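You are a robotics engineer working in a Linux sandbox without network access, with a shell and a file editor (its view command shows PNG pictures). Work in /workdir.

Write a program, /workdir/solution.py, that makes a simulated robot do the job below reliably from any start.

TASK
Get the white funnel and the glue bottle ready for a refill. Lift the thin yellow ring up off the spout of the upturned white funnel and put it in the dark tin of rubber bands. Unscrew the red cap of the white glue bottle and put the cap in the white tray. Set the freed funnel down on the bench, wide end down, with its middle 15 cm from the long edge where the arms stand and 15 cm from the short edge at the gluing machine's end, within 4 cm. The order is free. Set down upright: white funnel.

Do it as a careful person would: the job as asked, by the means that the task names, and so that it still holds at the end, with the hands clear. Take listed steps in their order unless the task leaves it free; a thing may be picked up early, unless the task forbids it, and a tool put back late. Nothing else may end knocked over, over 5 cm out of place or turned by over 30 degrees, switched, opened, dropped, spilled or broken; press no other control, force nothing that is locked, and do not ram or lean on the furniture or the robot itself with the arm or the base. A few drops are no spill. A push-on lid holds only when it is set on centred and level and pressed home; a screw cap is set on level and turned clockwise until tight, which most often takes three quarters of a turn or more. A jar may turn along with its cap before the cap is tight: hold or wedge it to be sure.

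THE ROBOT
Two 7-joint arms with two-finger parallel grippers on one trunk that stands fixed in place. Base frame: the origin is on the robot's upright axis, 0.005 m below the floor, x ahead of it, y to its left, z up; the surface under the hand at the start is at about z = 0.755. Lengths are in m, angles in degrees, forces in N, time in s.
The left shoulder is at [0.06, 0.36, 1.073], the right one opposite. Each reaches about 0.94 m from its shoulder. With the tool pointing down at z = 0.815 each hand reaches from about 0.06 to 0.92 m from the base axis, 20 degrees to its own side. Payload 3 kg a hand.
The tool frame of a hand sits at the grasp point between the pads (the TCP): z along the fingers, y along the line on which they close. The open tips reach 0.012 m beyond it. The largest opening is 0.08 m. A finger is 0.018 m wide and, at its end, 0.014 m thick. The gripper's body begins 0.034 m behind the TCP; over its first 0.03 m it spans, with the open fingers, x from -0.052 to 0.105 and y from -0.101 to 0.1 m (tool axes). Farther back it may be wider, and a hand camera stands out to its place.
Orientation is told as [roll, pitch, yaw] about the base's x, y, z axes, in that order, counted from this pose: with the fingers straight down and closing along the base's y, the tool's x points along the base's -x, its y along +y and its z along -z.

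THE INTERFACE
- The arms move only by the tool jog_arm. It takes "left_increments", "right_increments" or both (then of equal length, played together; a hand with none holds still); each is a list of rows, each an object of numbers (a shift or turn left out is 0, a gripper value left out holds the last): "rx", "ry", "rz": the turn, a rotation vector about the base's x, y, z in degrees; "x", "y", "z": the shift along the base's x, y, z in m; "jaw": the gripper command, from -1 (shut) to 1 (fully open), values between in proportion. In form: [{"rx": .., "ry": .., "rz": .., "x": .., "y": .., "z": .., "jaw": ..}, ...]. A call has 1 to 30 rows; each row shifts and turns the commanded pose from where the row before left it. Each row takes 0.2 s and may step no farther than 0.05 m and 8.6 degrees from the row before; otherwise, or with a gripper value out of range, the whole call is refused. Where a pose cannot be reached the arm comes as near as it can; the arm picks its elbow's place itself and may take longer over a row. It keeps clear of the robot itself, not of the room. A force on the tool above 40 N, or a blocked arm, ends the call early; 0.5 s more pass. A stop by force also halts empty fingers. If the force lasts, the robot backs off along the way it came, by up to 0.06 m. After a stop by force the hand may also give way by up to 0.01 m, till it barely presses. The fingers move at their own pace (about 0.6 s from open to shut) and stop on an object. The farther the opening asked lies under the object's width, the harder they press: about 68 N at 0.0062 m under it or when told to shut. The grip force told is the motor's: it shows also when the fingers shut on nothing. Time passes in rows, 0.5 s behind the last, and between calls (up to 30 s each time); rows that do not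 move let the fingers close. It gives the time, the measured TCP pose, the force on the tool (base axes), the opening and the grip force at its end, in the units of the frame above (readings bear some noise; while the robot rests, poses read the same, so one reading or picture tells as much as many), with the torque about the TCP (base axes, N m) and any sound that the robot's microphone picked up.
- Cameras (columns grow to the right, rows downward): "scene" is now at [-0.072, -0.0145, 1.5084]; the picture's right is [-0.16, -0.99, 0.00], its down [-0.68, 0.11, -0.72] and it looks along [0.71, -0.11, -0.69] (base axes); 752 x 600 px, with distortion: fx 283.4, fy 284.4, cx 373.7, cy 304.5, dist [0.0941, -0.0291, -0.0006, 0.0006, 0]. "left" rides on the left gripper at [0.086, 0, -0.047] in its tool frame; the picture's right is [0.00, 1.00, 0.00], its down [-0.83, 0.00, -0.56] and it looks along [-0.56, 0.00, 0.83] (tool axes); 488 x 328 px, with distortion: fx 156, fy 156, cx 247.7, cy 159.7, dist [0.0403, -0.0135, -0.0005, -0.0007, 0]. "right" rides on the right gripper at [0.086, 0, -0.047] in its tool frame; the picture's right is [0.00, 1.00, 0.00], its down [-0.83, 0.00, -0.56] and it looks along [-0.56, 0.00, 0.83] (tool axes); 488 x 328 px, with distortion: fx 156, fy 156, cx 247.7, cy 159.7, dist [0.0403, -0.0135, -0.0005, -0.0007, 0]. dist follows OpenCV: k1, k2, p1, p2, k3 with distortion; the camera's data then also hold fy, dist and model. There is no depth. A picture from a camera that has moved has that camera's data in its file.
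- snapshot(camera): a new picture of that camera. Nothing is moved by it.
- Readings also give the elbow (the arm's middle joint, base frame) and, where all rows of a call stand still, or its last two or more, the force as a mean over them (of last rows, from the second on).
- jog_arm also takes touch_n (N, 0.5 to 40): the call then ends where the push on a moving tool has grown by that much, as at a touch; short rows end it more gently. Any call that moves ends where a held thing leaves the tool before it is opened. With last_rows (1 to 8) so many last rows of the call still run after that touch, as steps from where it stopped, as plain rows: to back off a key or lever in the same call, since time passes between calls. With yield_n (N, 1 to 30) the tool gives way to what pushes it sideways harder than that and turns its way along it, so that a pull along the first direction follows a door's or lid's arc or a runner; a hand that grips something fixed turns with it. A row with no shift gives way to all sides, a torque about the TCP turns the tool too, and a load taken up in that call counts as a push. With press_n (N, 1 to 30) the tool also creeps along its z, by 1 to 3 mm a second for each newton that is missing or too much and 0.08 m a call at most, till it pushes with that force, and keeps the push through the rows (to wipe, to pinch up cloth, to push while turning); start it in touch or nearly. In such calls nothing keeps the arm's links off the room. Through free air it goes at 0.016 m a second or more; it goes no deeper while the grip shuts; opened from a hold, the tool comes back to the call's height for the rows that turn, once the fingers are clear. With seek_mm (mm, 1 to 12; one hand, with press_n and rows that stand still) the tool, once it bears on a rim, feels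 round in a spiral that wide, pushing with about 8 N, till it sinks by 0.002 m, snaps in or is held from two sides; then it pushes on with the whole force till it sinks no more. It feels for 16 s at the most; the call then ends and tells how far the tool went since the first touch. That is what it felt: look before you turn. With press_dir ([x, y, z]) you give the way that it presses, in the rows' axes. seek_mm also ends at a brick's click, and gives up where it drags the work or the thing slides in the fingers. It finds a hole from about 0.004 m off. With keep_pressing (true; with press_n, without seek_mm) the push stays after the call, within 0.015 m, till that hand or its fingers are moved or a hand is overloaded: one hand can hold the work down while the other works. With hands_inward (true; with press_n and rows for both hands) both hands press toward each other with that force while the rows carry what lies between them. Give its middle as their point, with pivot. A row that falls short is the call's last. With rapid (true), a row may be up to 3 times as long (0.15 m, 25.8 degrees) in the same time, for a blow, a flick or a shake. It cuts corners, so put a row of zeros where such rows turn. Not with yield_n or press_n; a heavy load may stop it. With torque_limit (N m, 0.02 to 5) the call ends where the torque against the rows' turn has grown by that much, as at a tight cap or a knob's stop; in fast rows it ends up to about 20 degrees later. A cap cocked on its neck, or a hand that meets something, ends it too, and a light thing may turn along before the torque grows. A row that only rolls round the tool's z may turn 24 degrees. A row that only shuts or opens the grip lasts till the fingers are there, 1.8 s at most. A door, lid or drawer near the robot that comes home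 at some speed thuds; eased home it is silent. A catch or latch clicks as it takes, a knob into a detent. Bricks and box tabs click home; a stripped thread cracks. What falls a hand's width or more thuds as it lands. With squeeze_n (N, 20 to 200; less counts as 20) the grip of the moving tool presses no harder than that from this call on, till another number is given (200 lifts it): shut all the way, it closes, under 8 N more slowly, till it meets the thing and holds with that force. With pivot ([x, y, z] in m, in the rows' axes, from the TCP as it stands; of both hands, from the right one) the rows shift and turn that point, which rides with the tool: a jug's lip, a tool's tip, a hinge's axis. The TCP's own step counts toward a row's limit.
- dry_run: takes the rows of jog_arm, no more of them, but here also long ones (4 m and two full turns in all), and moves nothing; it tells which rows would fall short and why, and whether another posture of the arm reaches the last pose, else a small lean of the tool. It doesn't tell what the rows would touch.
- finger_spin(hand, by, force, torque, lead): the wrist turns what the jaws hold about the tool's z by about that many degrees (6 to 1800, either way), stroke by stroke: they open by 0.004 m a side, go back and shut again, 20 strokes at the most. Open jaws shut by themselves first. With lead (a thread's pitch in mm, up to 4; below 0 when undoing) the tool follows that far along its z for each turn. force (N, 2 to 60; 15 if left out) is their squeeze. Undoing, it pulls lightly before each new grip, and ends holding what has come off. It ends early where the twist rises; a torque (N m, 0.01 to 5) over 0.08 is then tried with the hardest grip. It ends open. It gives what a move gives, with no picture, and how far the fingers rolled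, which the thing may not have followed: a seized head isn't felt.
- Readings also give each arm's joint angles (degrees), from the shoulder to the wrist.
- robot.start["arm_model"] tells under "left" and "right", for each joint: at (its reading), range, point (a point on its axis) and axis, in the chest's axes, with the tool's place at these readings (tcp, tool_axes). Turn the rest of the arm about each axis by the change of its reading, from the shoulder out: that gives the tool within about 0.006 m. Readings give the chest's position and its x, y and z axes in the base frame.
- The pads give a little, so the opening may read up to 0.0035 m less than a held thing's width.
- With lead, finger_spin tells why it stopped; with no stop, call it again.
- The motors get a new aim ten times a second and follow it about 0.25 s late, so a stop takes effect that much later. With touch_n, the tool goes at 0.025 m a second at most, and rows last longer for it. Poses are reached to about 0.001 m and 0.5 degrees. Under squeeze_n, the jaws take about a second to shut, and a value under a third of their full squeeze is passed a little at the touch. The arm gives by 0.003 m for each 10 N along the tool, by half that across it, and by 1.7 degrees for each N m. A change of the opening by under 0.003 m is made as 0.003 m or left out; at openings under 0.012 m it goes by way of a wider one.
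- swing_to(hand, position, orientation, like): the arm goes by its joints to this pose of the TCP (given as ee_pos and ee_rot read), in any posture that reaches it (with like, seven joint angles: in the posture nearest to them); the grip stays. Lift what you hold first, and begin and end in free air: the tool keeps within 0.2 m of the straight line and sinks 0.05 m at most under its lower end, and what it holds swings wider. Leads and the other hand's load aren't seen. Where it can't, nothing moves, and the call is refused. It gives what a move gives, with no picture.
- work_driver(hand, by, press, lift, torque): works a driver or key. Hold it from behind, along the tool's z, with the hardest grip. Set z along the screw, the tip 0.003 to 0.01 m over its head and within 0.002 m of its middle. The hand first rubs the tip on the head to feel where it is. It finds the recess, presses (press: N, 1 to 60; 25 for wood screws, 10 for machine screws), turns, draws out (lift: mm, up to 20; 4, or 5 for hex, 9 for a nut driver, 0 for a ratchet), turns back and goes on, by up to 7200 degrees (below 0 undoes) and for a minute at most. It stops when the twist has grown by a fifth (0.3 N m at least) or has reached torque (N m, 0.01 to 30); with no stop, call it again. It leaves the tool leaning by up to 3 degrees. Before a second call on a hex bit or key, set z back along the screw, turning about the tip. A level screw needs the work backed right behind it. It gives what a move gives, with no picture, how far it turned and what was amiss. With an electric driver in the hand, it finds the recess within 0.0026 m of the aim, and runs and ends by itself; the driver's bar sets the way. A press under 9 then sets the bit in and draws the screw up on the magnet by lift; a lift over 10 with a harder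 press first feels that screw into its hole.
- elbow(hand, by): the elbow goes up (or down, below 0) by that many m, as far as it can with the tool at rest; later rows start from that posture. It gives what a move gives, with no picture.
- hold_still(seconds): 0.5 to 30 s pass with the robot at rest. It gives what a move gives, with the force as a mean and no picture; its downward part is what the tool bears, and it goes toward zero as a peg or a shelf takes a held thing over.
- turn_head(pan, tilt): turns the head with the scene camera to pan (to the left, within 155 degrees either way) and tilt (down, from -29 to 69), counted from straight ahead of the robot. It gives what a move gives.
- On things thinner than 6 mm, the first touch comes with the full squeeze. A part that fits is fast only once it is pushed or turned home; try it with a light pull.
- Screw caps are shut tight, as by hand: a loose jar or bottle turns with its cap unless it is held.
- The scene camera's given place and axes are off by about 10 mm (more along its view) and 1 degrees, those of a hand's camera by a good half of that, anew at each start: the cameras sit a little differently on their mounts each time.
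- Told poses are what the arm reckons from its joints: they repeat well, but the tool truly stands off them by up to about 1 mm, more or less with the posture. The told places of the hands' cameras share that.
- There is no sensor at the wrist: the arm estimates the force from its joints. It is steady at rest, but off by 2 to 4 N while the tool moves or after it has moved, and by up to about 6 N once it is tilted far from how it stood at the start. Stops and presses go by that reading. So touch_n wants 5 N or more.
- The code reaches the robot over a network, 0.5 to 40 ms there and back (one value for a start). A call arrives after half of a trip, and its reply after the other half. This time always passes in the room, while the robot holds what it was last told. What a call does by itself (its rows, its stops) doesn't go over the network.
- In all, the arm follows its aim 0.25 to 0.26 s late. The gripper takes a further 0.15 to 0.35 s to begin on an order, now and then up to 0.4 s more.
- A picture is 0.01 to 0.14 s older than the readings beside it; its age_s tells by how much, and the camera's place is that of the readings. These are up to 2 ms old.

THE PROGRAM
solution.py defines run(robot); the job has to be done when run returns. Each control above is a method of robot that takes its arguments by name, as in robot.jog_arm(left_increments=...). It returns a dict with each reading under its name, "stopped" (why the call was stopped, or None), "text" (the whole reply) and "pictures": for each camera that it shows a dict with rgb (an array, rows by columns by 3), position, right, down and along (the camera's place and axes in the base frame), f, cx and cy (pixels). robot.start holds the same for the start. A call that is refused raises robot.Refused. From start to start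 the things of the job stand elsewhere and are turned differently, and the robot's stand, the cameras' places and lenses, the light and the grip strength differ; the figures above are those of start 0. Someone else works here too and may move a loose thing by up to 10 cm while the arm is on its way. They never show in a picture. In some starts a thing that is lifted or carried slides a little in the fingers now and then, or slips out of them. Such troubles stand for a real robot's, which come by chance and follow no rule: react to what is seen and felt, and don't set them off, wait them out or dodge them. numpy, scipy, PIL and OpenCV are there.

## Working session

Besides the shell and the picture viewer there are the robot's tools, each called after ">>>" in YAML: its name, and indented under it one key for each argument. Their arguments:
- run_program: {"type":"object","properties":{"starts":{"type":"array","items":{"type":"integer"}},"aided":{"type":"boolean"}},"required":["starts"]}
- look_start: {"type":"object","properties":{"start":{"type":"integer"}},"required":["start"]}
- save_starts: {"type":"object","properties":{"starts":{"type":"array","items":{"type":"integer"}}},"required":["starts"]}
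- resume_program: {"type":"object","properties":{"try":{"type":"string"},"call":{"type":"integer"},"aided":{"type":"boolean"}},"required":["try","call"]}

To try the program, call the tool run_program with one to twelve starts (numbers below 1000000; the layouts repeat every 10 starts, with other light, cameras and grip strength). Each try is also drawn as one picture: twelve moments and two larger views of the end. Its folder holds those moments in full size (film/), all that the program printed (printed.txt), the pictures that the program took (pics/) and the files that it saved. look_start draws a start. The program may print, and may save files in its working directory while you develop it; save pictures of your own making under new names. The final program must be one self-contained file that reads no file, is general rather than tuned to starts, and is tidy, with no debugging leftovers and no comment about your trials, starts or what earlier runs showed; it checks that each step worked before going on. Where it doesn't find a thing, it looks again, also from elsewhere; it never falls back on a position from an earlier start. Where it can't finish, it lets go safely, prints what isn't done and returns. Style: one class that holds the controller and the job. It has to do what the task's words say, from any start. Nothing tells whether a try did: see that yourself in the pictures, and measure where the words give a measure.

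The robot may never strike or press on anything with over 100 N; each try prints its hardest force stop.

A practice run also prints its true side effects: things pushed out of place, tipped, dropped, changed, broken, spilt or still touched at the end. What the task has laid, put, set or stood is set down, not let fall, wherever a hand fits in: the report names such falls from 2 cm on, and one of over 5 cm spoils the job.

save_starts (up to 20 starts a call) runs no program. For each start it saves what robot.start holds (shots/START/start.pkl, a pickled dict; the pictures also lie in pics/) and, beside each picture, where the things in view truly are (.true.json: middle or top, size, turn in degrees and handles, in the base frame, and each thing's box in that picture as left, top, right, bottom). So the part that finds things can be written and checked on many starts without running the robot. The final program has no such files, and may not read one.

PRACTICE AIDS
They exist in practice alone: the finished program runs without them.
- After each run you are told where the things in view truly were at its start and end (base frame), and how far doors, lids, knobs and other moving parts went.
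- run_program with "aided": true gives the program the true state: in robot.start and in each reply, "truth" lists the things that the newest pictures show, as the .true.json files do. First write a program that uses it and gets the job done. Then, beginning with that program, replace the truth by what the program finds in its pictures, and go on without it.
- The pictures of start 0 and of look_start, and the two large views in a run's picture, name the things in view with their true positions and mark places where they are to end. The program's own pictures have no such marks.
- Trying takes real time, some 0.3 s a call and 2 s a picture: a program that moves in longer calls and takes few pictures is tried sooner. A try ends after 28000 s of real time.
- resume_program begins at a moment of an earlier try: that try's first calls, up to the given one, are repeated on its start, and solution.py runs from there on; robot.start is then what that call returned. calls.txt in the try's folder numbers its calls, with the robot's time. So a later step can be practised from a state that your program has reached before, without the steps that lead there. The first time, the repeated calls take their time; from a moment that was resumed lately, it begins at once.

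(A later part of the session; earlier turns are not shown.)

```bash
cd /workdir && cat > dev/goal.py <<'EOF'
import numpy as np,sys
def err(B,yaw,F,fy):
    u=np.array([np.cos(np.radians(yaw)),np.sin(np.radians(yaw))]); n=np.array([u[1],-u[0]])
    g=np.array(B)+0.55*u+0.015*n
    ax=np.array(F)-0.01*np.array([np.cos(np.radians(fy)),np.sin(np.radians(fy))])
    return np.linalg.norm(ax-g)*100, np.linalg.norm(np.array(F)-g)*100
if __name__=="__main__":
    for l in sys.stdin:
        v=l.split()
        if not v: continue
        a=list(map(float,v[1:]))
        print(v[0],"axis %.1f cm, box middle %.1f cm"%err(a[0:2],a[2],a[3:5],a[5]))
EOF
python3 dev/goal.py <<'EOF'
200 0.602 -0.355 95 0.552 0.192 -89
201 0.47 -0.464 83 0.545 0.081 -173
202 0.522 -0.318 95 0.485 0.24 126
203 0.541 -0.361 95 0.524 0.191 28
204 0.51 -0.372 87 0.559 0.167 -81
205 0.537 -0.362 93 0.528 0.2 103
206 0.498 -0.388 88 0.538 0.172 89
207 0.512 -0.332 96 0.483 0.215 4
208 0.464 -0.445 84 0.533 0.095 -154
209 0.592 -0.372 96 0.562 0.177 -16
EOF
ls runs/042_start200 runs/042_start200/film; python3 -c "
from PIL import Image; print(Image.open('runs/042_start200/film.png').size)"; sed -n 330,760p solution.py
```

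```text
200 axis 1.9 cm, box middle 1.7 cm
201 axis 0.4 cm, box middle 0.7 cm
202 axis 0.2 cm, box middle 1.0 cm
203 axis 0.7 cm, box middle 1.6 cm
204 axis 0.4 cm, box middle 1.1 cm
205 axis 0.7 cm, box middle 1.3 cm
206 axis 0.6 cm, box middle 1.2 cm
207 axis 0.4 cm, box middle 1.4 cm
208 axis 0.6 cm, box middle 0.6 cm
209 axis 0.4 cm, box middle 1.3 cm
runs/042_start200:
calls.txt
film
film.png
pics
printed.txt
solution.py

runs/042_start200/film:
00_0s.png
01_18s.png
02_41s.png
03_59s.png
04_76s.png
05_94s.png
06_121s.png
07_150s.png
08_178s.png
09_212s.png
10_268s.png
11_300s.png
(1280, 1000)
        return self.from_edges(points).min(-1) > margin

    def in_work_area(self, points):
        return self.on_bench(points) & (self.from_edges(points)[..., 1] < WORK_DEPTH)

    def may_lie_at(self, points):
        """Where a small thing may be: at the height of the bands in the tin, at other heights outside it."""
        on_bands = np.abs(points[..., 2] - self.bench_z - BANDS_HEIGHT) < 0.015
        return self.in_work_area(points) & (self.lies_in(points, "tin", 0.0) == on_bands)

    def match(self, views, name, middle, half, higher=0.0):
        """The best match of a thing's outline from above within a square, or None."""
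        shade, height, long, wide, radius, least = LOOKS[name]
        cell, band, least_seen = 0.003, 0.018, 0.85 if name in BOXES else 0.55
        reach = np.hypot(long, wide) + band
        points = self.grid(self.over(middle, height + higher), half + reach, cell)
        value, known = self.top_view(views, shade, points)
        allowed = self.in_work_area(points) & (np.abs(points[..., :2] - middle[:2]).max(-1) <= half)
        allowed &= self.may_lie_at(points) if name == "cap" else self.room_on_bench(points, (name,)) > 0.01
        offsets = self.grid(np.zeros(3), reach, cell)
        best = SimpleNamespace(score=-1.0)
        for yaw in [0] if long == wide else range(0, 180, 3):
            x, y = np.abs(offsets @ self.way(yaw)), np.abs(offsets @ self.way(yaw + 90))
            outward = np.hypot(np.maximum(x - long + radius, 0), np.maximum(y - wide + radius, 0)) - radius
            score = -1.0
            for zone, fit in ((outward < -cell, value), ((outward > cell) & (outward < band), 1 - value)):
                zone = zone.astype(np.float32) / zone.sum()
                seen = np.maximum(cv2.filter2D(known, -1, zone), least_seen)
                score = score + cv2.filter2D(fit * known, -1, zone) / seen
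            _, top, _, (column, row) = cv2.minMaxLoc(np.where(allowed, score, -1))
            if top > best.score:
                best = SimpleNamespace(score=top, at=points[row, column, :2], yaw=float(yaw), height=height + higher)
        return best if best.score >= least else None

    def match_ring(self, views, middle, half, height, tilt=0):
        """The best match within a square of a thin oval that is more ochre than both its sides, or None."""
        cell, side, pad = 0.001, 8, 42
        points = self.grid(self.over(middle, height), half + pad * cell, cell)
        value, known = self.top_view(views, "ochre", points)
        known = cv2.erode(known, np.ones((2 * side + 1,) * 2))
        contrast = 0.04
        if tilt:
            known, contrast = known * self.lies_in(points, "tin", 0.014), 0.16
        grain = cv2.medianBlur(cv2.convertScaleAbs(value - cv2.GaussianBlur(value, (0, 0), 4), alpha=2500), 61)
        ridges = []
        for angle in range(0, 180, 15):
            sides = [cv2.warpAffine(value, np.c_[np.eye(2), by * self.way(angle)[:2]], value.shape)
                     for by in (-side, side)]
            ridges.append(np.clip((value - np.maximum(*sides) - grain / np.float32(2500)) / contrast, -0.5, 1) * known)
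        points = points[pad:-pad, pad:-pad]
        allowed, size = self.may_lie_at(points), len(points)
        circle = np.array([self.way(angle)[:2] for angle in np.arange(7.5, 360, 15)])
        half_axes = np.multiply(RING_HALF_AXES, (1, np.cos(np.radians(tilt))))
        normals = np.array([self.heading(point / half_axes) for point in circle])
        best = SimpleNamespace(score=-1.0)
        for yaw in range(0, 180, 3):
            oval = (circle * half_axes) @ [self.way(yaw)[:2], self.way(yaw + 90)[:2]]
            score = sum(ridges[round((yaw + normal) / 15) % 12][row:row + size, column:column + size]
                        for normal, (column, row) in zip(normals, np.round(oval / cell).astype(int) + pad))
            score = cv2.GaussianBlur(score / len(circle), (0, 0), 1)
            _, top, _, (column, row) = cv2.minMaxLoc(np.where(allowed, score, -1))
            if top > best.score:
                best = SimpleNamespace(score=top, at=points[row, column, :2], yaw=float(yaw), height=height)
        return best if best.score >= LEAST_RING_SCORE else None

    def outline(self, view, name, foot):
        """Points on a round thing's outline in a view, with their outward normals in pixels."""
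        circle = np.array([self.way(angle) for angle in range(0, 360, 8)])
        hulls = []
        for stack in SHAPES[name]:
            points = np.vstack([foot + height * UP + radius * circle for height, radius in stack])
            seen = (points - view.at) @ view.axes.T
            flat = (seen[:, :2] / np.maximum(seen[:, 2:], 1e-3) * view.lens[0, 0]).astype(np.float32)
            order = cv2.convexHull(flat, returnPoints=False)[:, 0]
            hulls.append((points[order], flat[order]))
        found = []
        for points, flat in hulls:
            sides = np.roll(flat, -1, axis=0) - flat
            lengths = np.linalg.norm(sides, axis=1)
            ends = np.r_[0, np.cumsum(lengths)]
            for step in np.interp(np.linspace(0, ends[-1], 60, endpoint=False), ends, np.arange(len(ends))):
                k, part = int(step), step % 1
                normal = np.array([sides[k, 1], -sides[k, 0]]) / lengths[k]
                beyond = tuple(map(float, flat[k] + part * sides[k] + 3 * normal))
                if all(other is flat or cv2.pointPolygonTest(other, beyond, True) < -2 for _, other in hulls):
                    found.append(np.r_[points[k] + part * (points[(k + 1) % len(points)] - points[k]), normal])
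        found = np.reshape(found, (-1, 5))
        return found[:, :3], found[:, 3:]

    def fit(self, views, name, place, tie=2000.0):
        """Fit the funnel or the bottle's cap to the edges in views; the tie holds it to the bench's height.

        Gives the middle of the thing's foot and the share of its outline that is borne out.
        """
        return max((self.draw_to_edges(views, name, place, tie, reaches)
                    for reaches in ((4, 4, 3, 3), (8, 5, 4, 3, 3), (14, 8, 4, 4, 3, 3))), key=lambda fit: fit[1])

    def draw_to_edges(self, views, name, place, tie, reaches):
        """Shift an outline step by step to the strongest edges within so many pixels of it."""
        shade, least = ("white edge", 0.05) if name == "funnel" else ("red edge", 0.06)
        foot = self.over(place, 0)
        for reach in reaches:
            slopes, misses, count = [], [], 0
            for view in views:
                points, normals = self.outline(view, name, foot)
                if not len(points):
                    continue
                pixels, steps = self.project(view, points), np.arange(-reach, reach + 0.1, 0.25)
                lines = pixels[:, None] + steps[:, None] * normals[:, None]
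                profiles = cv2.GaussianBlur(self.sample(self.shade(view, shade), lines), (13, 1), 3)
                drop = -np.gradient(profiles, 0.25, axis=1)
                clear = self.sample(view.free, lines).min(1) > 0.99
                good = clear & (drop.max(1) > least)
                moved = [((self.project(view, points + step) - pixels) * normals).sum(1) for step in 0.001 * np.eye(3)]
                slopes.append(np.transpose(moved)[good] / 0.001)
                misses.append(steps[drop.argmax(1)][good])
                count += clear.sum()
            if sum(map(len, misses)) < 15:
                return foot, 0.0
            slopes, misses, shift = np.vstack(slopes), np.concatenate(misses), np.zeros(3)
            for scale in (reach, reach / 2, reach / 4, 0.7, 0.7):
                weight = 1 / np.hypot(1, (misses - slopes @ shift) / scale)
                shift = np.linalg.lstsq(np.vstack([slopes * weight[:, None], tie * UP]),
                                        np.r_[misses * weight, tie * (self.bench_z - foot[2])], rcond=None)[0]
            foot = foot + shift
        return foot, float(np.sum(np.abs(misses - slopes @ shift) < 1.6) / count)

    def find_bench_height(self, views):
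        """Take the height of the bench top from the funnel and the bottle that stand on it."""
        heights, weights = [], []
        for name, weight in (("funnel", 3), ("bottle", 1)):
            found = self.match(views, name, WORK_MIDDLE, 0.6)
            foot, share = self.fit(views, name, found.at, tie=0) if found else (None, 0)
            if share > LEAST_SHARES[name]:
                heights.append(foot[2])
                weights.append(weight)
        if heights:
            self.bench_z = float(np.average(heights, weights=weights))
        return bool(heights)

    def search(self, views, name, half):
        """A thing's place in views, within a square round where it was last, or None."""
        middle = self.places[name].at if name in self.places and half < 0.5 else WORK_MIDDLE
        method = self.match if name in BOXES else self.search_round if name in BULK else self.search_small
        return method(views, name, middle, half)

    def spot(self, views, name, half=0.16):
        """Find a thing in views and note its place. True if found."""
        found = self.search(views, name, half)
        if found:
            self.places[name] = found
        return bool(found)

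    def track(self, views, half=0.16):
        """Note where views clearly show a large thing moved; gives the names of those that they bear out."""
        seen = set()
        for name in (*BULK, *BOXES):
            found = name not in self.held.values() and self.search(views, name, half)
            if found and np.linalg.norm(found.at - self.places[name].at) < 0.02:
                seen.add(name)
            elif found and found.score > 0.73:
                seen.add(name)
                self.places[name] = found
        return seen

    def search_round(self, views, name, middle, half):
        """The funnel or the capped bottle, fitted where it was last and where it seems to be now."""
        guesses = [place.at for place in (self.places.get(name), self.match(views, name, middle, half)) if place]
        foot, share = max((self.fit(views, name, at) for at in guesses), key=lambda fit: fit[1], default=(None, 0))
        return SimpleNamespace(at=foot[:2], score=share) if share > LEAST_SHARES[name] else None

    def search_small(self, views, name, middle, half):
        """The ring or the cap, wherever it lies: on the funnel, on the bands in the tin, or lower."""
        tin = self.places["tin"].at
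        if name == "cap":
            views = [self.hide_bottle(view) for view in views]
            return self.match(views, name, middle, half) or self.match(views, name, tin, 0.14, BANDS_HEIGHT)
        self.spot(views, "funnel", half)
        return (self.match_ring(views, self.places["funnel"].at, 0.022, RING_HEIGHT)
                or self.match_ring(views, tin, 0.14, BANDS_HEIGHT + 0.004)
                or self.match_ring(views, middle, half, 0.004)
                or self.match_ring(views, tin, 0.14, BANDS_HEIGHT, tilt=85))

    def hide_bottle(self, view):
        """A copy of a view in which the bottle, with its red label and collar, is masked."""
        pixels = self.project(view, [self.over(self.places["bottle"].at, height) + 0.038 * self.way(angle)
                                     for height in (0.02, 0.06, 0.1, 0.13, 0.16) for angle in range(0, 360, 30)])
        pixels, free = pixels[pixels[:, 0] > -999].astype(np.int32), view.free.copy()
        if len(pixels) > 2:
            cv2.fillConvexPoly(free, cv2.convexHull(pixels), 0)
        return SimpleNamespace(**{**vars(view), "free": free})

    def confirm(self, hand, name, slack=0.012):
        """A close look at the funnel or the bottle; gives by how much it stands off its noted place."""
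        place = self.places[name]
        foot, share = self.fit([self.snapshot(hand)], name, place.at)
        shift = foot - self.over(place.at, 0)
        if share < 0.45 or np.linalg.norm(shift) > slack:
            raise self.Setback(f"the {name} is no longer where it was seen")
        return shift

    def is_gone(self, hand, name):
        """Whether a close look shows bare bench where a container was noted."""
        points = self.grid(self.over(self.places[name].at, BOXES[name][2]), 0.15, 0.004)
        wood, known = self.top_view([self.snapshot(hand)], "wood", points)
        inside = self.lies_in(points, name) & (known > 0)
        return wood[inside].sum() > 0.06 * inside.sum()

    def box_offset(self, points, name):
        """How far points lie outside a container's walls, along it and across it."""
        place = self.places[name]
        axes = np.array([self.way(place.yaw)[:2], self.way(place.yaw + 90)[:2]])
        return np.abs((np.asarray(points)[..., :2] - place.at) @ axes.T) - np.array(BOXES[name][:2]) / 2

    def lies_in(self, points, name, margin=0.008):
        return self.box_offset(points, name).max(-1) < -margin

    def map_clutter(self, views):
        """Note the patches of the bench that are neither bare wood nor under a thing of the job."""
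        points = self.grid(self.over(WORK_MIDDLE, 0), 0.75, 0.01)
        wood, known = self.top_view(views, "wood", points)
        apart = self.room_on_bench(points) > 0.025
        taken = ((wood < 0.12) & (known > 0) & self.on_bench(points, 0.03) & apart).astype(np.uint8)
        taken = cv2.morphologyEx(taken, cv2.MORPH_OPEN, np.ones((4, 4)))
        self.clutter = cKDTree(points[taken > 0][:, :2])

    # ------------------------------------------------------------------ planning

    @staticmethod
    def read_arm(start, hand):
        """An arm's chain in the base frame. The elbow is kept short of its stretched position."""
        model, chest, origin = start["arm_model"][hand], np.array(start["chest axes"]), start["chest position"]
        low, high = np.array(model["range"], float).T
        low[3] = 38.0
        axes = np.array(model["axis"]) @ chest
        return SimpleNamespace(
            at=np.array(model["at"]), low=low, high=high, points=np.array(model["point"]) @ chest + origin,
            axes=axes / np.linalg.norm(axes, axis=1, keepdims=True),
            tcp=np.array(model["tcp"]) @ chest + origin, turn=(np.array(model["tool_axes"]) @ chest).T)

    def chain(self, hand, joints):
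        """The tool's place and axes, and each joint's point and axis, in a posture."""
        arm = self.arms[hand]
        turn, shift, points, axes = np.eye(3), np.zeros(3), [], []
        steps = Rotation.from_rotvec(arm.axes * np.radians(joints - arm.at)[:, None]).as_matrix()
        for point, axis, step in zip(arm.points, arm.axes, steps):
            points.append(turn @ point + shift)
            axes.append(turn @ axis)
            turn = turn @ step
            shift = points[-1] - turn @ point
        return turn @ arm.tcp + shift, turn @ arm.turn, np.array(points), np.array(axes)

    def solve(self, hand, pose, joints, easing=0):
        """The posture near the given one for a pose, or None; easing rounds leave the limits."""
        arm = self.arms[hand]
        for count in range(easing + 10):
            tcp, turn, points, axes = self.chain(hand, joints)
            error = np.r_[pose[0] - tcp, 0.3 * Rotation.from_matrix(pose[1] @ turn.T).as_rotvec()]
            if count >= easing and np.linalg.norm(error) < 0.001:
                return joints
            jacobian = np.vstack([np.cross(axes, tcp - points).T, 0.3 * axes.T])
            inverse = np.linalg.solve(jacobian @ jacobian.T + 1e-4 * np.eye(6), jacobian).T
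            pull = np.zeros(7)
            if count < easing:
                pull = -0.3 * ((2 * joints - arm.low - arm.high) / (arm.high - arm.low)) ** 5
                pull[2] -= 0.001 * joints[2]
            step = pull + inverse @ (error - jacobian @ pull)
            joints = np.clip(joints + np.degrees(step) / max(1, np.abs(step).max() / 0.3), arm.low, arm.high)
        return None

    def postures(self, hand, pose):
        """The distinct elbow-up postures that reach a pose."""
        found = []
        if np.linalg.norm(pose[0] - 0.207 * pose[1][:, 2] - self.arms[hand].points[0]) < 0.81:
            for forearm, wrist in ((0, 0), (0, -140), (90, 20), (-90, -40)):
                joints = self.solve(hand, pose, np.array([10.0, 25, 5, 115, forearm, 65, wrist]), 25)
                if joints is not None and all(np.abs(joints - other).max() > 30 for other in found):
                    found.append(joints)
        return found

    def follow(self, hand, joints, poses):
        """The postures along straight moves through poses, or None if they can't be reached."""
        path, (at, turn) = [joints], self.chain(hand, joints)[:2]
        for next_at, next_turn in poses:
            twist = Rotation.from_matrix(next_turn @ turn.T).as_rotvec()
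            count = int(max(np.linalg.norm(next_at - at) / 0.035, np.linalg.norm(twist) / 0.25)) + 1
            for part in np.arange(1, count + 1) / count:
                pose = at + part * (next_at - at), Rotation.from_rotvec(part * twist).as_matrix() @ turn
                path.append(self.solve(hand, pose, path[-1]))
                if path[-1] is None:
                    return None
            at, turn = next_at, next_turn
        return path

    def balls(self, hand, joints):
        """Balls (x, y, z, radius) that fill an arm from the elbow on."""
        tcp, turn, points, axes = self.chain(hand, joints)
        forward, inward = -SIDE[hand] * axes[4], -SIDE[hand] * axes[5]
        arm = [(*(points[3] + aside * axes[3]), 0.065) for aside in (-0.05, 0.05)]
        arm += [(*(points[4] - back * forward + aside * inward), radius) for back, aside, radius in (
            (0.37, 0, 0.06), (0.3, 0, 0.06), (0.22, 0, 0.06), (0.16, 0.05, 0.05), (0.08, 0.08, 0.045),
            (0, 0.075, 0.055), (0, 0, 0.055))]
        return np.vstack([arm, np.c_[tcp + HAND_BALLS[:, :3] @ turn.T, HAND_BALLS[:, 3]]])

    def room_by_things(self, balls, skip=(), hollow=False):
        """The gap between each ball and the nearest of the funnel, the bottle, the tray and the tin."""
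        heights, gaps = balls[..., 2] - self.bench_z, np.full(balls.shape[:-1], np.inf)
        for name in self.places.keys() & {*BULK, *BOXES} - set(skip):
            if name in BOXES:
                offset = self.box_offset(balls, name)
                inside = np.maximum(-offset.max(-1), 0) if hollow else 0
                tiers = [(BOXES[name][2], np.linalg.norm(np.maximum(offset, 0), axis=-1) + inside)]
            else:
                apart = np.linalg.norm(balls[..., :2] - self.places[name].at, axis=-1)
                tiers = [(top, np.maximum(apart - radius, 0)) for top, radius in BULK[name]]
            for top, aside in tiers:
                gaps = np.minimum(gaps, np.hypot(aside, np.maximum(heights - top, 0)))
        return gaps - balls[..., 3]

    def room_on_bench(self, points, skip=()):
        """How far the places under points lie from the nearest of those things."""
        return self.room_by_things(points[..., :2] @ np.eye(2, 4) + (0, 0, self.bench_z, 0), skip)

    def room_by_clutter(self, balls):
        """The gap between each ball and the clutter, which is taken as taller at the bench's back."""
        tops = self.bench_z + np.interp(self.from_edges(balls)[..., 1], (0.52, 0.62), (0.09, 0.25))
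        return np.hypot(self.clutter.query(balls[..., :2])[0], np.maximum(balls[..., 2] - tops, 0)) - balls[..., 3]

    def rate(self, hand, path, skip=(), load=None, other=None):
        """A cost for a path's nearness to joint limits and obstacles; infinite if it would hit."""
        if path is None:
            return np.inf
        arm = self.arms[hand]
        slack = min(np.min(path - arm.low), np.min(arm.high - path))
        balls = np.vstack([self.balls(hand, joints) for joints in path])
        bench = np.min(balls[:, 2] - balls[:, 3]) - self.bench_z
        partner = np.inf
        if other is not None:
            theirs = self.balls(OTHER[hand], other)
            partner = np.min(np.linalg.norm(balls[:, None, :3] - theirs[:, :3], axis=2) - balls[:, 3:] - theirs[:, 3])
        if load is not None:
            tools = [self.chain(hand, joints) for joints in path]
            balls = np.vstack([balls] + [np.c_[tool[0] + load[:, :3] @ tool[1].T, load[:, 3]] for tool in tools])
        things = self.room_by_things(balls, skip).min()
        if slack < 5 or min(bench, things, partner) < 0.003:
            return np.inf
        return (max(0, 22 - slack) / 10 + 100 * max(0, 0.014 - min(bench, partner)) + 50 * max(0, 0.025 - things)
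                + 100 * max(0, 0.01 - self.room_by_clutter(balls).min()))

    def partner(self, hand):
        """The other arm's posture if it has to stay where it is, holding the bottle."""
        return self.joints(OTHER[hand]) if self.held[OTHER[hand]] == "bottle" else None

    @staticmethod
    def cheapest(options, cost_of):
        """The option with the least price plus cost, noted in its total, or None."""
        best = None
        for option in sorted(options, key=lambda option: option.price):
            if best and option.price >= best.total - 0.3:
                break
            option.total = option.price + cost_of(option)
            if option.total < (best.total if best else np.inf):
                best = option
        return best

    def rate_reach(self, option, skip=(), other=None):
        """The cost of coming through an option's poses; notes the postures at the first and the last."""
        best = np.inf
        for joints in self.postures(option.hand, option.poses[-1]):
            path = self.follow(option.hand, joints, option.poses[-2::-1])
            cost = self.rate(option.hand, path, skip, other=other)
            if cost < best:
                best, option.first, option.last = cost, path[-1], joints
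        return best

    def drop_spots(self, name, into):
        """Where a thing may be set down: (price, the point of it that was taken, its yaw if that matters)."""
        if into == "tin":
            # The ring lies across the tin, so that it stays on top of the bands.
            tin = self.places["tin"]
            middle = self.over(tin.at, BANDS_HEIGHT + 0.004)
            return [(abs(skew) / 30 + 10 * abs(along), middle + along * self.way(tin.yaw), tin.yaw + 90 + skew)
                    for along in (0, -0.078, 0.078) for skew in (0, -30, 30)]
        if into == "tray":
            tray = self.places["tray"]
            return [(10 * abs(along), self.over(tray.at, 0.011) + along * self.way(tray.yaw), None)
                    for along in (0, -0.035, 0.035)]
        if into == "goal":
            middle, half, cell = self.goal(), 0.018, 0.009
        else:
            middle, half, cell = self.goal() + 0.15 * self.bench_axes[0], 0.2, 0.04
        height, radius = {"funnel": (SPOUT_GRIP_HEIGHT, 0.08), "ring": (0.004, 0.09), "cap": (0.008, 0.07)}[name]
        spots = []
        for point in self.grid(self.over(middle, 0), half, cell).reshape(-1, 3):
            ball = np.r_[point, radius]
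            lack = max(0, -min(self.room_by_things(ball, (name,)), self.room_by_clutter(ball)))
            if lack < 0.02 and self.on_bench(point, radius):
                spots.append((40 * np.linalg.norm(point[:2] - middle) + 200 * lack, point + height * UP, None))
        return spots

    def plan_delivery(self, grip, joints, into):
        """The best way to bring a held thing from a posture down to a spot, or None."""
        at, turn = self.chain(grip.hand, joints)[:2]
        heading, options = self.heading(turn[:, 1]) + 90, []
        for price, point, yaw in self.drop_spots(grip.name, into):
            turns = range(-220, 221, 44)
            if yaw is not None:
                turns = (yaw + grip.skew - heading) % 180 + np.arange(-360, 360, 180)
            for by, more_lean in itertools.product(turns, grip.more_leans):
                end = point - self.aim(heading + by, grip.lean + more_lean) @ grip.offset + 0.0004 * more_lean * UP
                options.append(SimpleNamespace(price=price + abs(by) / 180 + more_lean / 15, start=at, end=end,
                                               aim=np.array([heading, grip.lean]), change=np.array([by, more_lean])))
        joints = np.clip(joints, self.arms[grip.hand].low + 6, self.arms[grip.hand].high - 6)
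        return self.cheapest(options, lambda option: self.rate_carry(grip, joints, option))

    def rate_carry(self, grip, joints, option):
        """The cost of carrying a thing to a spot, sinking as early as there is room; notes the poses."""
        hand, other, low, best = grip.hand, self.partner(grip.hand), option.end[2] + grip.hover, np.inf
        tops = sorted({max(option.start[2], low + higher) for higher in (0, 0.045, 0.1, 0.19)})
        for top, (sinking, sunk) in itertools.product(tops, ((0.25, 0.6), (0.5, 0.8), (0.75, 1.0), (1.0, 1.0))):
            price = 10 * (top - tops[0]) + sinking - 0.25
            if price >= best - 0.5:
                continue
            poses = [(np.r_[(option.start + part * (option.end - option.start))[:2], height],
                      self.aim(*option.aim + part * option.change))
                     for part, height in ((0, top), (sinking, top), (sunk, low), (1, low))]
            path = self.follow(hand, joints, poses)
            descent = path and self.follow(hand, path[-1], [(option.end, poses[-1][1])])
            cost = self.rate(hand, descent, (grip.name,), other=other)
            if not np.isfinite(cost):
                break
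```

View /workdir/runs/042_start200/film.png

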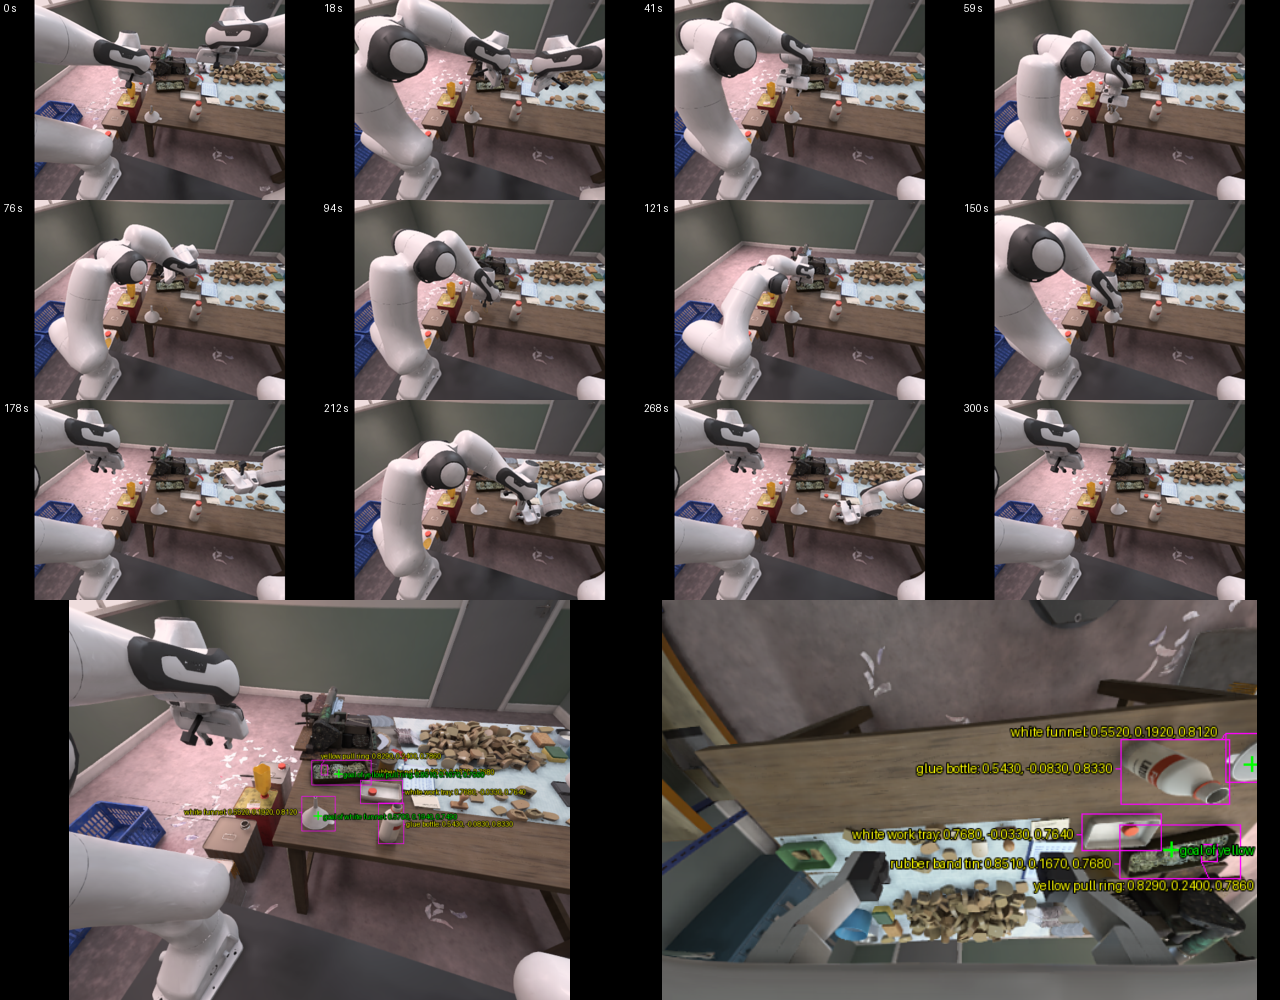

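```bash
cd /workdir && cat > dev/ends.py <<'EOF'
import sys,glob
from PIL import Image, ImageDraw
run=sys.argv[1]
ds=sorted(glob.glob(f'runs/{run}_start*'))
W,H=400,300
cols=4
M=Image.new('RGB',(W*cols,H*((len(ds)+cols-1)//cols)))
for i,d in enumerate(ds):
    f=sorted(glob.glob(d+'/film/*.png'))[-1]
    im=Image.open(f).convert('RGB'); w,h=im.size
    c=im.crop((int(w*.38),int(h*.30),int(w*.84),int(h*.73))).resize((W,H),Image.LANCZOS)
    ImageDraw.Draw(c).text((4,4),d.split('start')[1],fill=(255,255,0))
    M.paste(c,(W*(i%cols),H*(i//cols)))
print(im.size)
M.save(f'dev/ends_{run}.png')
EOF
python3 dev/ends.py 042; sed -n 760,1130p solution.py
```

```text
(640, 400)
                break
            cost = price + max(cost, self.rate(hand, path, (grip.name,), grip.load, other))
            if cost < best:
                best, option.poses = cost, poses
        return best

    def make_grip(self, hand, name, point, heading, skew=0, lean=0):
        """A way to take a thing from above at a point of it; the skew is the angle off the ring's length."""
        grip = SimpleNamespace(hand=hand, name=name, skew=skew, lean=lean, offset=np.zeros(3), opening=0.056,
                               lift=0.075, hover=0.027, more_leans=(0, 12, 25))
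        if name == "funnel":
            grip.lift, grip.hover, grip.more_leans = 0.012, 0.012, (0,)
            load = [(*(0.055 * self.way(angle)[:2]), SPOUT_GRIP_HEIGHT - 0.008, 0.008) for angle in range(0, 360, 20)]
        elif name == "cap":
            grip.offset, grip.opening, grip.hover = 0.005 * UP, 0.052, 0.04
            load = [(*(0.016 * self.way(angle)[:2]), 0, 0.014) for angle in range(0, 360, 90)]
        else:
            grip.offset = 0.0085 * UP + np.sin(np.radians(lean)) * np.array([-0.012, 0, 0.0035])
            grip.opening = np.interp(abs(skew), (0, 60), (0.046, 0.08))
            if point[2] - self.bench_z > 0.06:
                # On the funnel the hand leans, so that its palm stays beside the tip of the spout.
                grip.lean, grip.more_leans, grip.opening = 45.0, (0, 12), 0.056
                grip.offset = self.aim(0, grip.lean).T @ (0.004, 0, -0.011)
            load = [(*(grip.offset + self.aim(0, grip.lean).T @ (0.022 * self.way(angle) + 0.007 * UP)), 0.014)
                    for angle in range(0, 360, 60)]
        grip.load = np.array(load)
        turn = self.aim(heading + skew, grip.lean)
        tcp = point - turn @ grip.offset
        grip.poses = [(self.over(tcp, 0.24), turn), (tcp, turn)]
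        return grip

    def rate_fingers(self, grip):
        """A cost for the nearness of a grip's open fingers to the things around."""
        tcp, turn = grip.poses[-1]
        balls = np.array([(*(tcp + turn @ (0, side * (grip.opening / 2 + y), z)), radius)
                          for side in (-1, 1) for y, z, radius in FINGER_BALLS])
        room = self.room_by_things(balls, hollow=True).min()
        return 400 * max(0, 0.009 - room)

    def plan_grip(self, name, height, into):
        """The best grip on a loose thing, with a view to where it is to go."""
        place, at_funnel, options = self.places[name], height > 0.06, []
        headings = (place.yaw, place.yaw + 180) if name == "ring" else range(0, 360, 30 if at_funnel else 15)
        skews = (0, -25, 25, 90) if name == "ring" and not at_funnel else (0,)
        for hand, heading, skew, lean in itertools.product(HANDS, headings, skews, (0,) if at_funnel else (0, 30)):
            grip = self.make_grip(hand, name, self.over(place.at, height), heading, skew, lean)
            change = Rotation.from_matrix(grip.poses[0][1] @ self.pose(hand)[1].T).magnitude()
            grip.price = (0.3 * change + 0.5 * (hand != self.busy_hand) + 0.3 * np.sqrt(abs(skew)) + lean / 10
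                          + (0 if at_funnel else self.rate_fingers(grip)))
            options.append(grip)

        def cost_of(grip):
            cost = self.rate_reach(grip, ("funnel",) if at_funnel else ())
            if np.isfinite(cost):
                tcp, turn = grip.poses[-1]
                lifted = self.follow(grip.hand, grip.last, [(tcp + grip.lift * UP, turn)])
                delivery = lifted and self.plan_delivery(grip, lifted[-1], into)
                cost += delivery.total if delivery else 20
            return cost

        return self.need(self.cheapest(options, cost_of), f"no way to take the {name}")

    def plan_cap_grip(self, hand, place, other):
        """The grip on the cap of a bottle at a place, with room for the wrist to turn both ways."""
        outward = self.heading(place - self.arms[hand].points[0, :2])
        grip = self.make_grip(hand, "cap", self.over(place, CAP_HEIGHT), outward + 180 - 45 * SIDE[hand])
        grip.total = self.rate_reach(grip, ("bottle",), other)
        if np.isfinite(grip.total):
            rolls = [np.r_[grip.last[:6], roll] for roll in range(-180, 91, 30)]
            grip.total = max(grip.total, self.rate(hand, rolls, ("bottle",), other=other))
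        return grip

    def plan_side_hold(self):
        """Which hand holds the bottle, from which side, and where the other can reach its cap."""
        home, tray, options = self.places["bottle"].at, self.places["tray"].at, []
        shifts = [np.zeros(2)] + [far * self.way(angle)[:2] for far in (0.05, 0.1, 0.15, 0.21, 0.28, 0.36)
                                  for angle in range(0, 360, 20)]
        for hand, shift in itertools.product(HANDS, shifts):
            if np.linalg.norm(home + shift - self.arms[OTHER[hand]].points[0, :2]) > 0.79:
                continue
            if shift.any():
                trail = np.array([(*self.over(home + part * shift, 0), 0.033) for part in np.linspace(0.2, 1, 12)])
                if (min(self.room_by_things(trail, ("bottle",)).min(), self.room_by_clutter(trail).min()) < 0.015
                        or not self.on_bench(trail[-1], 0.06)):
                    continue
            outward = self.heading(home - self.arms[hand].points[0, :2])
            for bend in (-45, -30, 20, 35, 50, 65, 80, 95, 110, 125):
                turn = self.aim(outward - SIDE[hand] * bend, 89)
                tcp = self.over(home, BOTTLE_GRIP_HEIGHT) - 0.004 * turn[:, 2]
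                before = self.over(tcp - 0.085 * turn[:, 2], BOTTLE_GRIP_HEIGHT)
                options.append(SimpleNamespace(
                    hand=hand, home=home, shift=np.r_[shift, 0],
                    poses=[(self.over(before, 0.34), turn), (before, turn), (tcp, turn)],
                    price=abs(bend - 75) / 60 + 1.0 * shift.any() + 6 * np.linalg.norm(shift)))
        reaches = {}

        def cost_of(hold):
            tcp, turn = hold.poses[-1]
            key = hold.hand, turn.tobytes()
            if key not in reaches:
                reaches[key] = self.rate_reach(hold, ("bottle",)), hold
            cost, like = reaches[key]
            if not np.isfinite(cost):
                return cost
            hold.first, path = like.first, self.follow(hold.hand, like.last, [(tcp + hold.shift, turn)])
            cost = max(cost, self.rate(hold.hand, path, ("bottle",)))
            if not np.isfinite(cost):
                return cost
            turner = OTHER[hold.hand]
            to_tray = np.linalg.norm(tray - self.arms[turner].points[0, :2])
            off_tray = min(np.linalg.norm(ball[:2] - tray) - ball[3] for ball in self.balls(hold.hand, path[-1]))
            return (cost + self.plan_cap_grip(turner, home + hold.shift[:2], path[-1]).total
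                    + np.interp(to_tray, (0.78, 0.86, 0.9), (0, 1, 4)) + np.interp(off_tray, (0.02, 0.08), (3, 0)))

        return self.need(self.cheapest(options, cost_of), "no way to hold the bottle")

    # ------------------------------------------------------------------ moving

    def need(self, result, complaint):
        if not result:
            raise self.Setback(complaint)
        return result

    def call(self, control, **arguments):
        """Use one of the robot's controls and keep its readings; gives why it stopped, if it did."""
        self.state = getattr(self.robot, control)(**arguments)
        return self.state["stopped"]

    def pose(self, hand):
        turn = Rotation.from_euler("xyz", self.state[f"{hand}_ee_rot"], degrees=True).as_matrix()
        return np.array(self.state[f"{hand}_ee_pos"]), turn @ FINGERS_DOWN

    def joints(self, hand):
        return np.array(self.state[f"{hand}_joint angles"])

    def gap(self, hand):
        return self.state[f"{hand}_finger_gap"]

    def snapshot(self, hand):
        self.call("hold_still", seconds=0.5)
        return self.make_view(hand, self.robot.snapshot(camera=hand)["pictures"][hand])

    def move_hands(self, targets, pace=0.035, **limits):
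        """Move hands together in straight lines to poses; gives why they stopped early, if they did."""
        ways = {}
        for hand, (at, turn) in targets.items():
            now, now_turn = self.pose(hand)
            twist = np.zeros(3) if turn is None else Rotation.from_matrix(turn @ now_turn.T).as_rotvec(degrees=True)
            ways[hand] = np.r_[at - now, twist]
        count = 1 + int(max(max(np.linalg.norm(way[:3]) / pace, np.linalg.norm(way[3:]) / 8) for way in ways.values()))
        for done in range(0, count, 30):
            rows = {f"{hand}_increments": [dict(zip(("x", "y", "z", "rx", "ry", "rz"), (way / count).tolist()))]
                    * min(30, count - done) for hand, way in ways.items()}
            if self.call("jog_arm", **rows, **limits):
                return self.state["stopped"]
        return None

    def move(self, hand, at, turn=None, pace=0.035):
        """A straight move that has to arrive, with what the hand holds still in it."""
        for _ in range(3):
            stopped = self.move_hands({hand: (at, turn)}, pace)
            self.check_hold(hand)
            if "left the tool" not in (stopped or ""):
                break
        self.need(np.linalg.norm(self.pose(hand)[0] - at) < 0.008, f"the {hand} hand fell short of its aim")

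    def feel(self, hand, at, turn=None):
        """Go slowly to a point, or until a touch is felt twice at one place; gives the distance left."""
        left = np.inf
        for _ in range(6):
            stopped = self.move_hands({hand: (at, turn)}, 0.002, touch_n=5)
            self.check_hold(hand)
            before, left = left, np.linalg.norm(self.pose(hand)[0] - at)
            if not stopped or left < 0.002 or before - left < 0.002:
                break
        return left

    def set_jaws(self, hand, gap, squeeze=20):
        self.call("jog_arm", **{f"{hand}_increments": [{"jaw": min(1.0, gap / 0.04 - 1)}, {}]}, squeeze_n=squeeze)

    def settle_jaws(self, hand):
        """Wait until shutting fingers have come to rest."""
        for _ in range(6):
            before = self.gap(hand)
            self.call("hold_still", seconds=0.5)
            if abs(before - self.gap(hand)) < 0.0005 and self.state[f"{hand}_grasp_force"] > 5:
                break

    def take(self, hand, name, squeeze):
        self.set_jaws(hand, 0, squeeze)
        self.settle_jaws(hand)
        self.held[hand] = name
        self.check_hold(hand)

    def check_hold(self, hand):
        """Open the hand and raise a setback if its fingers tell that a held thing is not between them."""
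        name = self.held[hand]
        if name and self.state[f"{hand}_grasp_force"] < 5:
            self.settle_jaws(hand)
        if name and not GRIP_GAPS[name][0] < self.gap(hand) < GRIP_GAPS[name][1]:
            self.release(hand, 0.04)
            raise self.Setback(f"the {name} is not in the {hand} hand")

    def release(self, hand, by):
        """Open a hand by so much; what it held is noted as lying there."""
        if self.held[hand] not in (None, "bottle"):
            self.places[self.held[hand]].at = self.pose(hand)[0][:2]
        self.held[hand] = None
        self.set_jaws(hand, self.gap(hand) + by)

    def rise(self, hand, height=0.24):
        at = self.pose(hand)[0]
        if at[2] < self.bench_z + height - 0.01:
            self.move_hands({hand: (self.over(at, height), None)})

    def ease_wrist(self, hand):
        """Roll the hand until its last joint is well within its range."""
        arm, joints = self.arms[hand], self.joints(hand)
        by = np.clip(joints[6], arm.low[6] + 60, arm.high[6] - 60) - joints[6]
        if by:
            at, turn = self.pose(hand)
            roll = Rotation.from_rotvec(by * self.chain(hand, joints)[3][6], degrees=True)
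            self.move(hand, at, roll.as_matrix() @ turn)

    def swing(self, hand, pose, joints):
        """Go up over everything, and then by the joints to a pose; True if the arm got there."""
        if np.abs(joints - self.joints(hand)).max() < 20 and self.pose(hand)[0][2] > self.bench_z + 0.22:
            self.move_hands({hand: pose})
        else:
            self.rise(hand)
            angles = Rotation.from_matrix(pose[1] @ FINGERS_DOWN).as_euler("xyz", degrees=True)
            try:
                self.call("swing_to", hand=hand, position=pose[0].tolist(), orientation=angles.tolist(),
                          like=joints.tolist())
            except self.robot.Refused:
                return False
        return np.linalg.norm(self.pose(hand)[0] - pose[0]) < 0.01

    def park(self, hand):
        """Put a hand high up on its own side, out of the other's way."""
        pose = self.over((0.46, 0.47 * SIDE[hand]), 0.36), self.aim(180)
        if np.linalg.norm(self.pose(hand)[0] - pose[0]) > 0.02:
            if not self.swing(hand, pose, self.postures(hand, pose)[0]):
                self.move_hands({hand: pose})

    def go_to(self, option):
        """Bring a hand to the first pose of a planned reach."""
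        hand = self.busy_hand = option.hand
        if self.partner(hand) is None:
            self.park(OTHER[hand])
        if not self.swing(hand, option.poses[0], option.first):
            self.park(hand)
            if not self.swing(hand, option.poses[0], option.first):
                self.move(hand, *option.poses[0])

    # ------------------------------------------------------------------ looking

    def look_round(self, shift=0.0):
        """Views of the whole working area, by both hands from several sides."""
        views = []
        for x, y, height, turn, lean in SURVEY:
            self.move_hands({hand: (self.over((x + shift / 2, side * y + shift - 0.03), height + abs(shift) / 2),
                                    self.aim(180 + side * turn, lean)) for hand, side in SIDE.items()})
            views += [self.snapshot(hand) for hand in HANDS]
        return views

    def survey(self):
        """Calibrate the cameras, and find the bench and the things on it."""
        earlier = []
        for shift in (0.0, -0.1, 0.08):
            views = self.look_round(shift)
            earlier += views
            if not self.calibrate(earlier):
                continue
            self.learn_wood(views)
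            if (self.find_corner(earlier) and self.find_bench_height(views) and self.find_corner(earlier)
                    and all(self.spot(views, name, 0.6) for name in (*BULK, *BOXES))):
                self.map_clutter(views)
                self.places["ring"] = SimpleNamespace(at=self.places["funnel"].at, height=RING_HEIGHT)
                return
        raise self.Setback("the bench or a thing on it was not found")

    def look_at(self, place, turn):
        """A view of a place from above, by a free hand, turned by an angle from its easiest heading."""
        options = []
        for hand, lean, more in itertools.product(HANDS, (30, 15, 0, -10), (0, -30, 30)):
            if not self.held[hand]:
                outward = place - self.arms[hand].points[0, :2]
                axes = self.aim(self.heading(outward) + 180 + turn + more, lean)
                sight = axes @ CAMERA_ALONG
                tcp = self.over(place, 0.06) + 0.26 * sight / sight[2] - axes @ CAMERA_AT
                options.append(SimpleNamespace(hand=hand, poses=[(tcp, axes)], price=(
                    (30 - lean) / 30 + abs(more) / 60 + np.linalg.norm(outward) + 0.6 * (hand != self.busy_hand))))
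        best = self.cheapest(options, lambda option: self.rate_reach(option, other=self.partner(option.hand)))
        if not best:
            return []
        self.go_to(best)
        return [self.snapshot(best.hand)]

    def views_of(self, place):
        """Ever more thorough looks at a place, each with the half width of the area to search."""
        if self.busy_hand:
            tcp, turn = self.pose(self.busy_hand)
            sight = self.over(place, 0.04) - tcp - turn @ CAMERA_AT
            if -sight[2] > 0.15 and min(-sight[2], sight @ turn @ CAMERA_ALONG) > 0.85 * np.linalg.norm(sight):
                yield [self.snapshot(self.busy_hand)], 0.16
        for turn in (0, 70, -70):
            yield self.look_at(place, turn), 0.16 if turn == 0 else 0.25
        if not any(self.held.values()):
            for hand in HANDS:
                self.park(hand)
            yield self.look_round(), 0.6

    def find(self, *names):
        """Look until one of the things is seen, and give its name."""
        for views, half in self.views_of(self.places[names[0]].at):
            seen = self.track(views, half)
            for name in names:
                if name in seen if name in BOXES else self.spot(views, name, half):
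                    return name
        raise self.Setback(f"the {names[0]} was not found")

    # ------------------------------------------------------------------ taking and setting down

    def hover_over(self, name, height, into):
        """Bring a hand over a thing, planning anew until it lies where the plan has it."""
        for _ in range(4):
            planned = self.places[name].at
            grip = self.plan_grip(name, height, into)
            self.go_to(grip)
            self.set_jaws(grip.hand, grip.opening)
            views = [self.snapshot(grip.hand)]
            self.track(views)
            self.need(self.spot(views, name), f"the {name} is not under the hand")
            if np.linalg.norm(self.places[name].at - planned) < 0.015:
                return grip
        raise self.Setback(f"the {name} does not stay in one place")

    def pick(self, name, height, into):
        """Take the ring, the funnel or the loose cap from above, and lift it."""
        grip = self.hover_over(name, height, into)
        hand, turn, at_funnel = grip.hand, grip.poses[0][1], height > 0.06
        for clear in (0.075 if name == "ring" else 0.05, 0.0):
            place = self.places[name]
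            if name == "ring":
                heading = self.heading(turn[:, 1]) + 90
                by = (place.yaw + grip.skew - heading + 90) % 180 - 90
                self.need(abs(by) < 20, "the ring has turned")
                turn = self.aim(heading + by, grip.lean)
            tcp = self.over(self.places["funnel"].at if at_funnel else place.at, height) - turn @ grip.offset
            if clear:
                self.move(hand, tcp + clear * UP, turn)
                seen = self.spot([self.snapshot(hand)], name, 0.03)
                self.need(seen and np.linalg.norm(self.places[name].at - place.at) < 0.015, f"the {name} has moved")
        self.move(hand, tcp + 0.04 * UP, turn, 0.015)
        if at_funnel:
            self.need(self.feel(hand, tcp, turn) < 0.004, f"the fingers met something by the {name}")
            self.confirm(hand, "funnel")
        elif self.feel(hand, tcp - 0.005 * UP, turn) < 0.014:
            self.move(hand, self.pose(hand)[0] + 0.001 * UP)
        else:
            self.draw_into_the_open(hand, name)
            raise self.Setback(f"the fingers did not get round the {name}")
        self.take(hand, name, 22 if name == "ring" else 30)
        taken_at = self.pose(hand)[0]
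        if at_funnel and name == "ring":
            self.move(hand, taken_at + 0.018 * UP, pace=0.006)
            self.confirm(hand, "funnel")
        self.move(hand, taken_at + grip.lift * UP, pace=0.012)
        return grip
```

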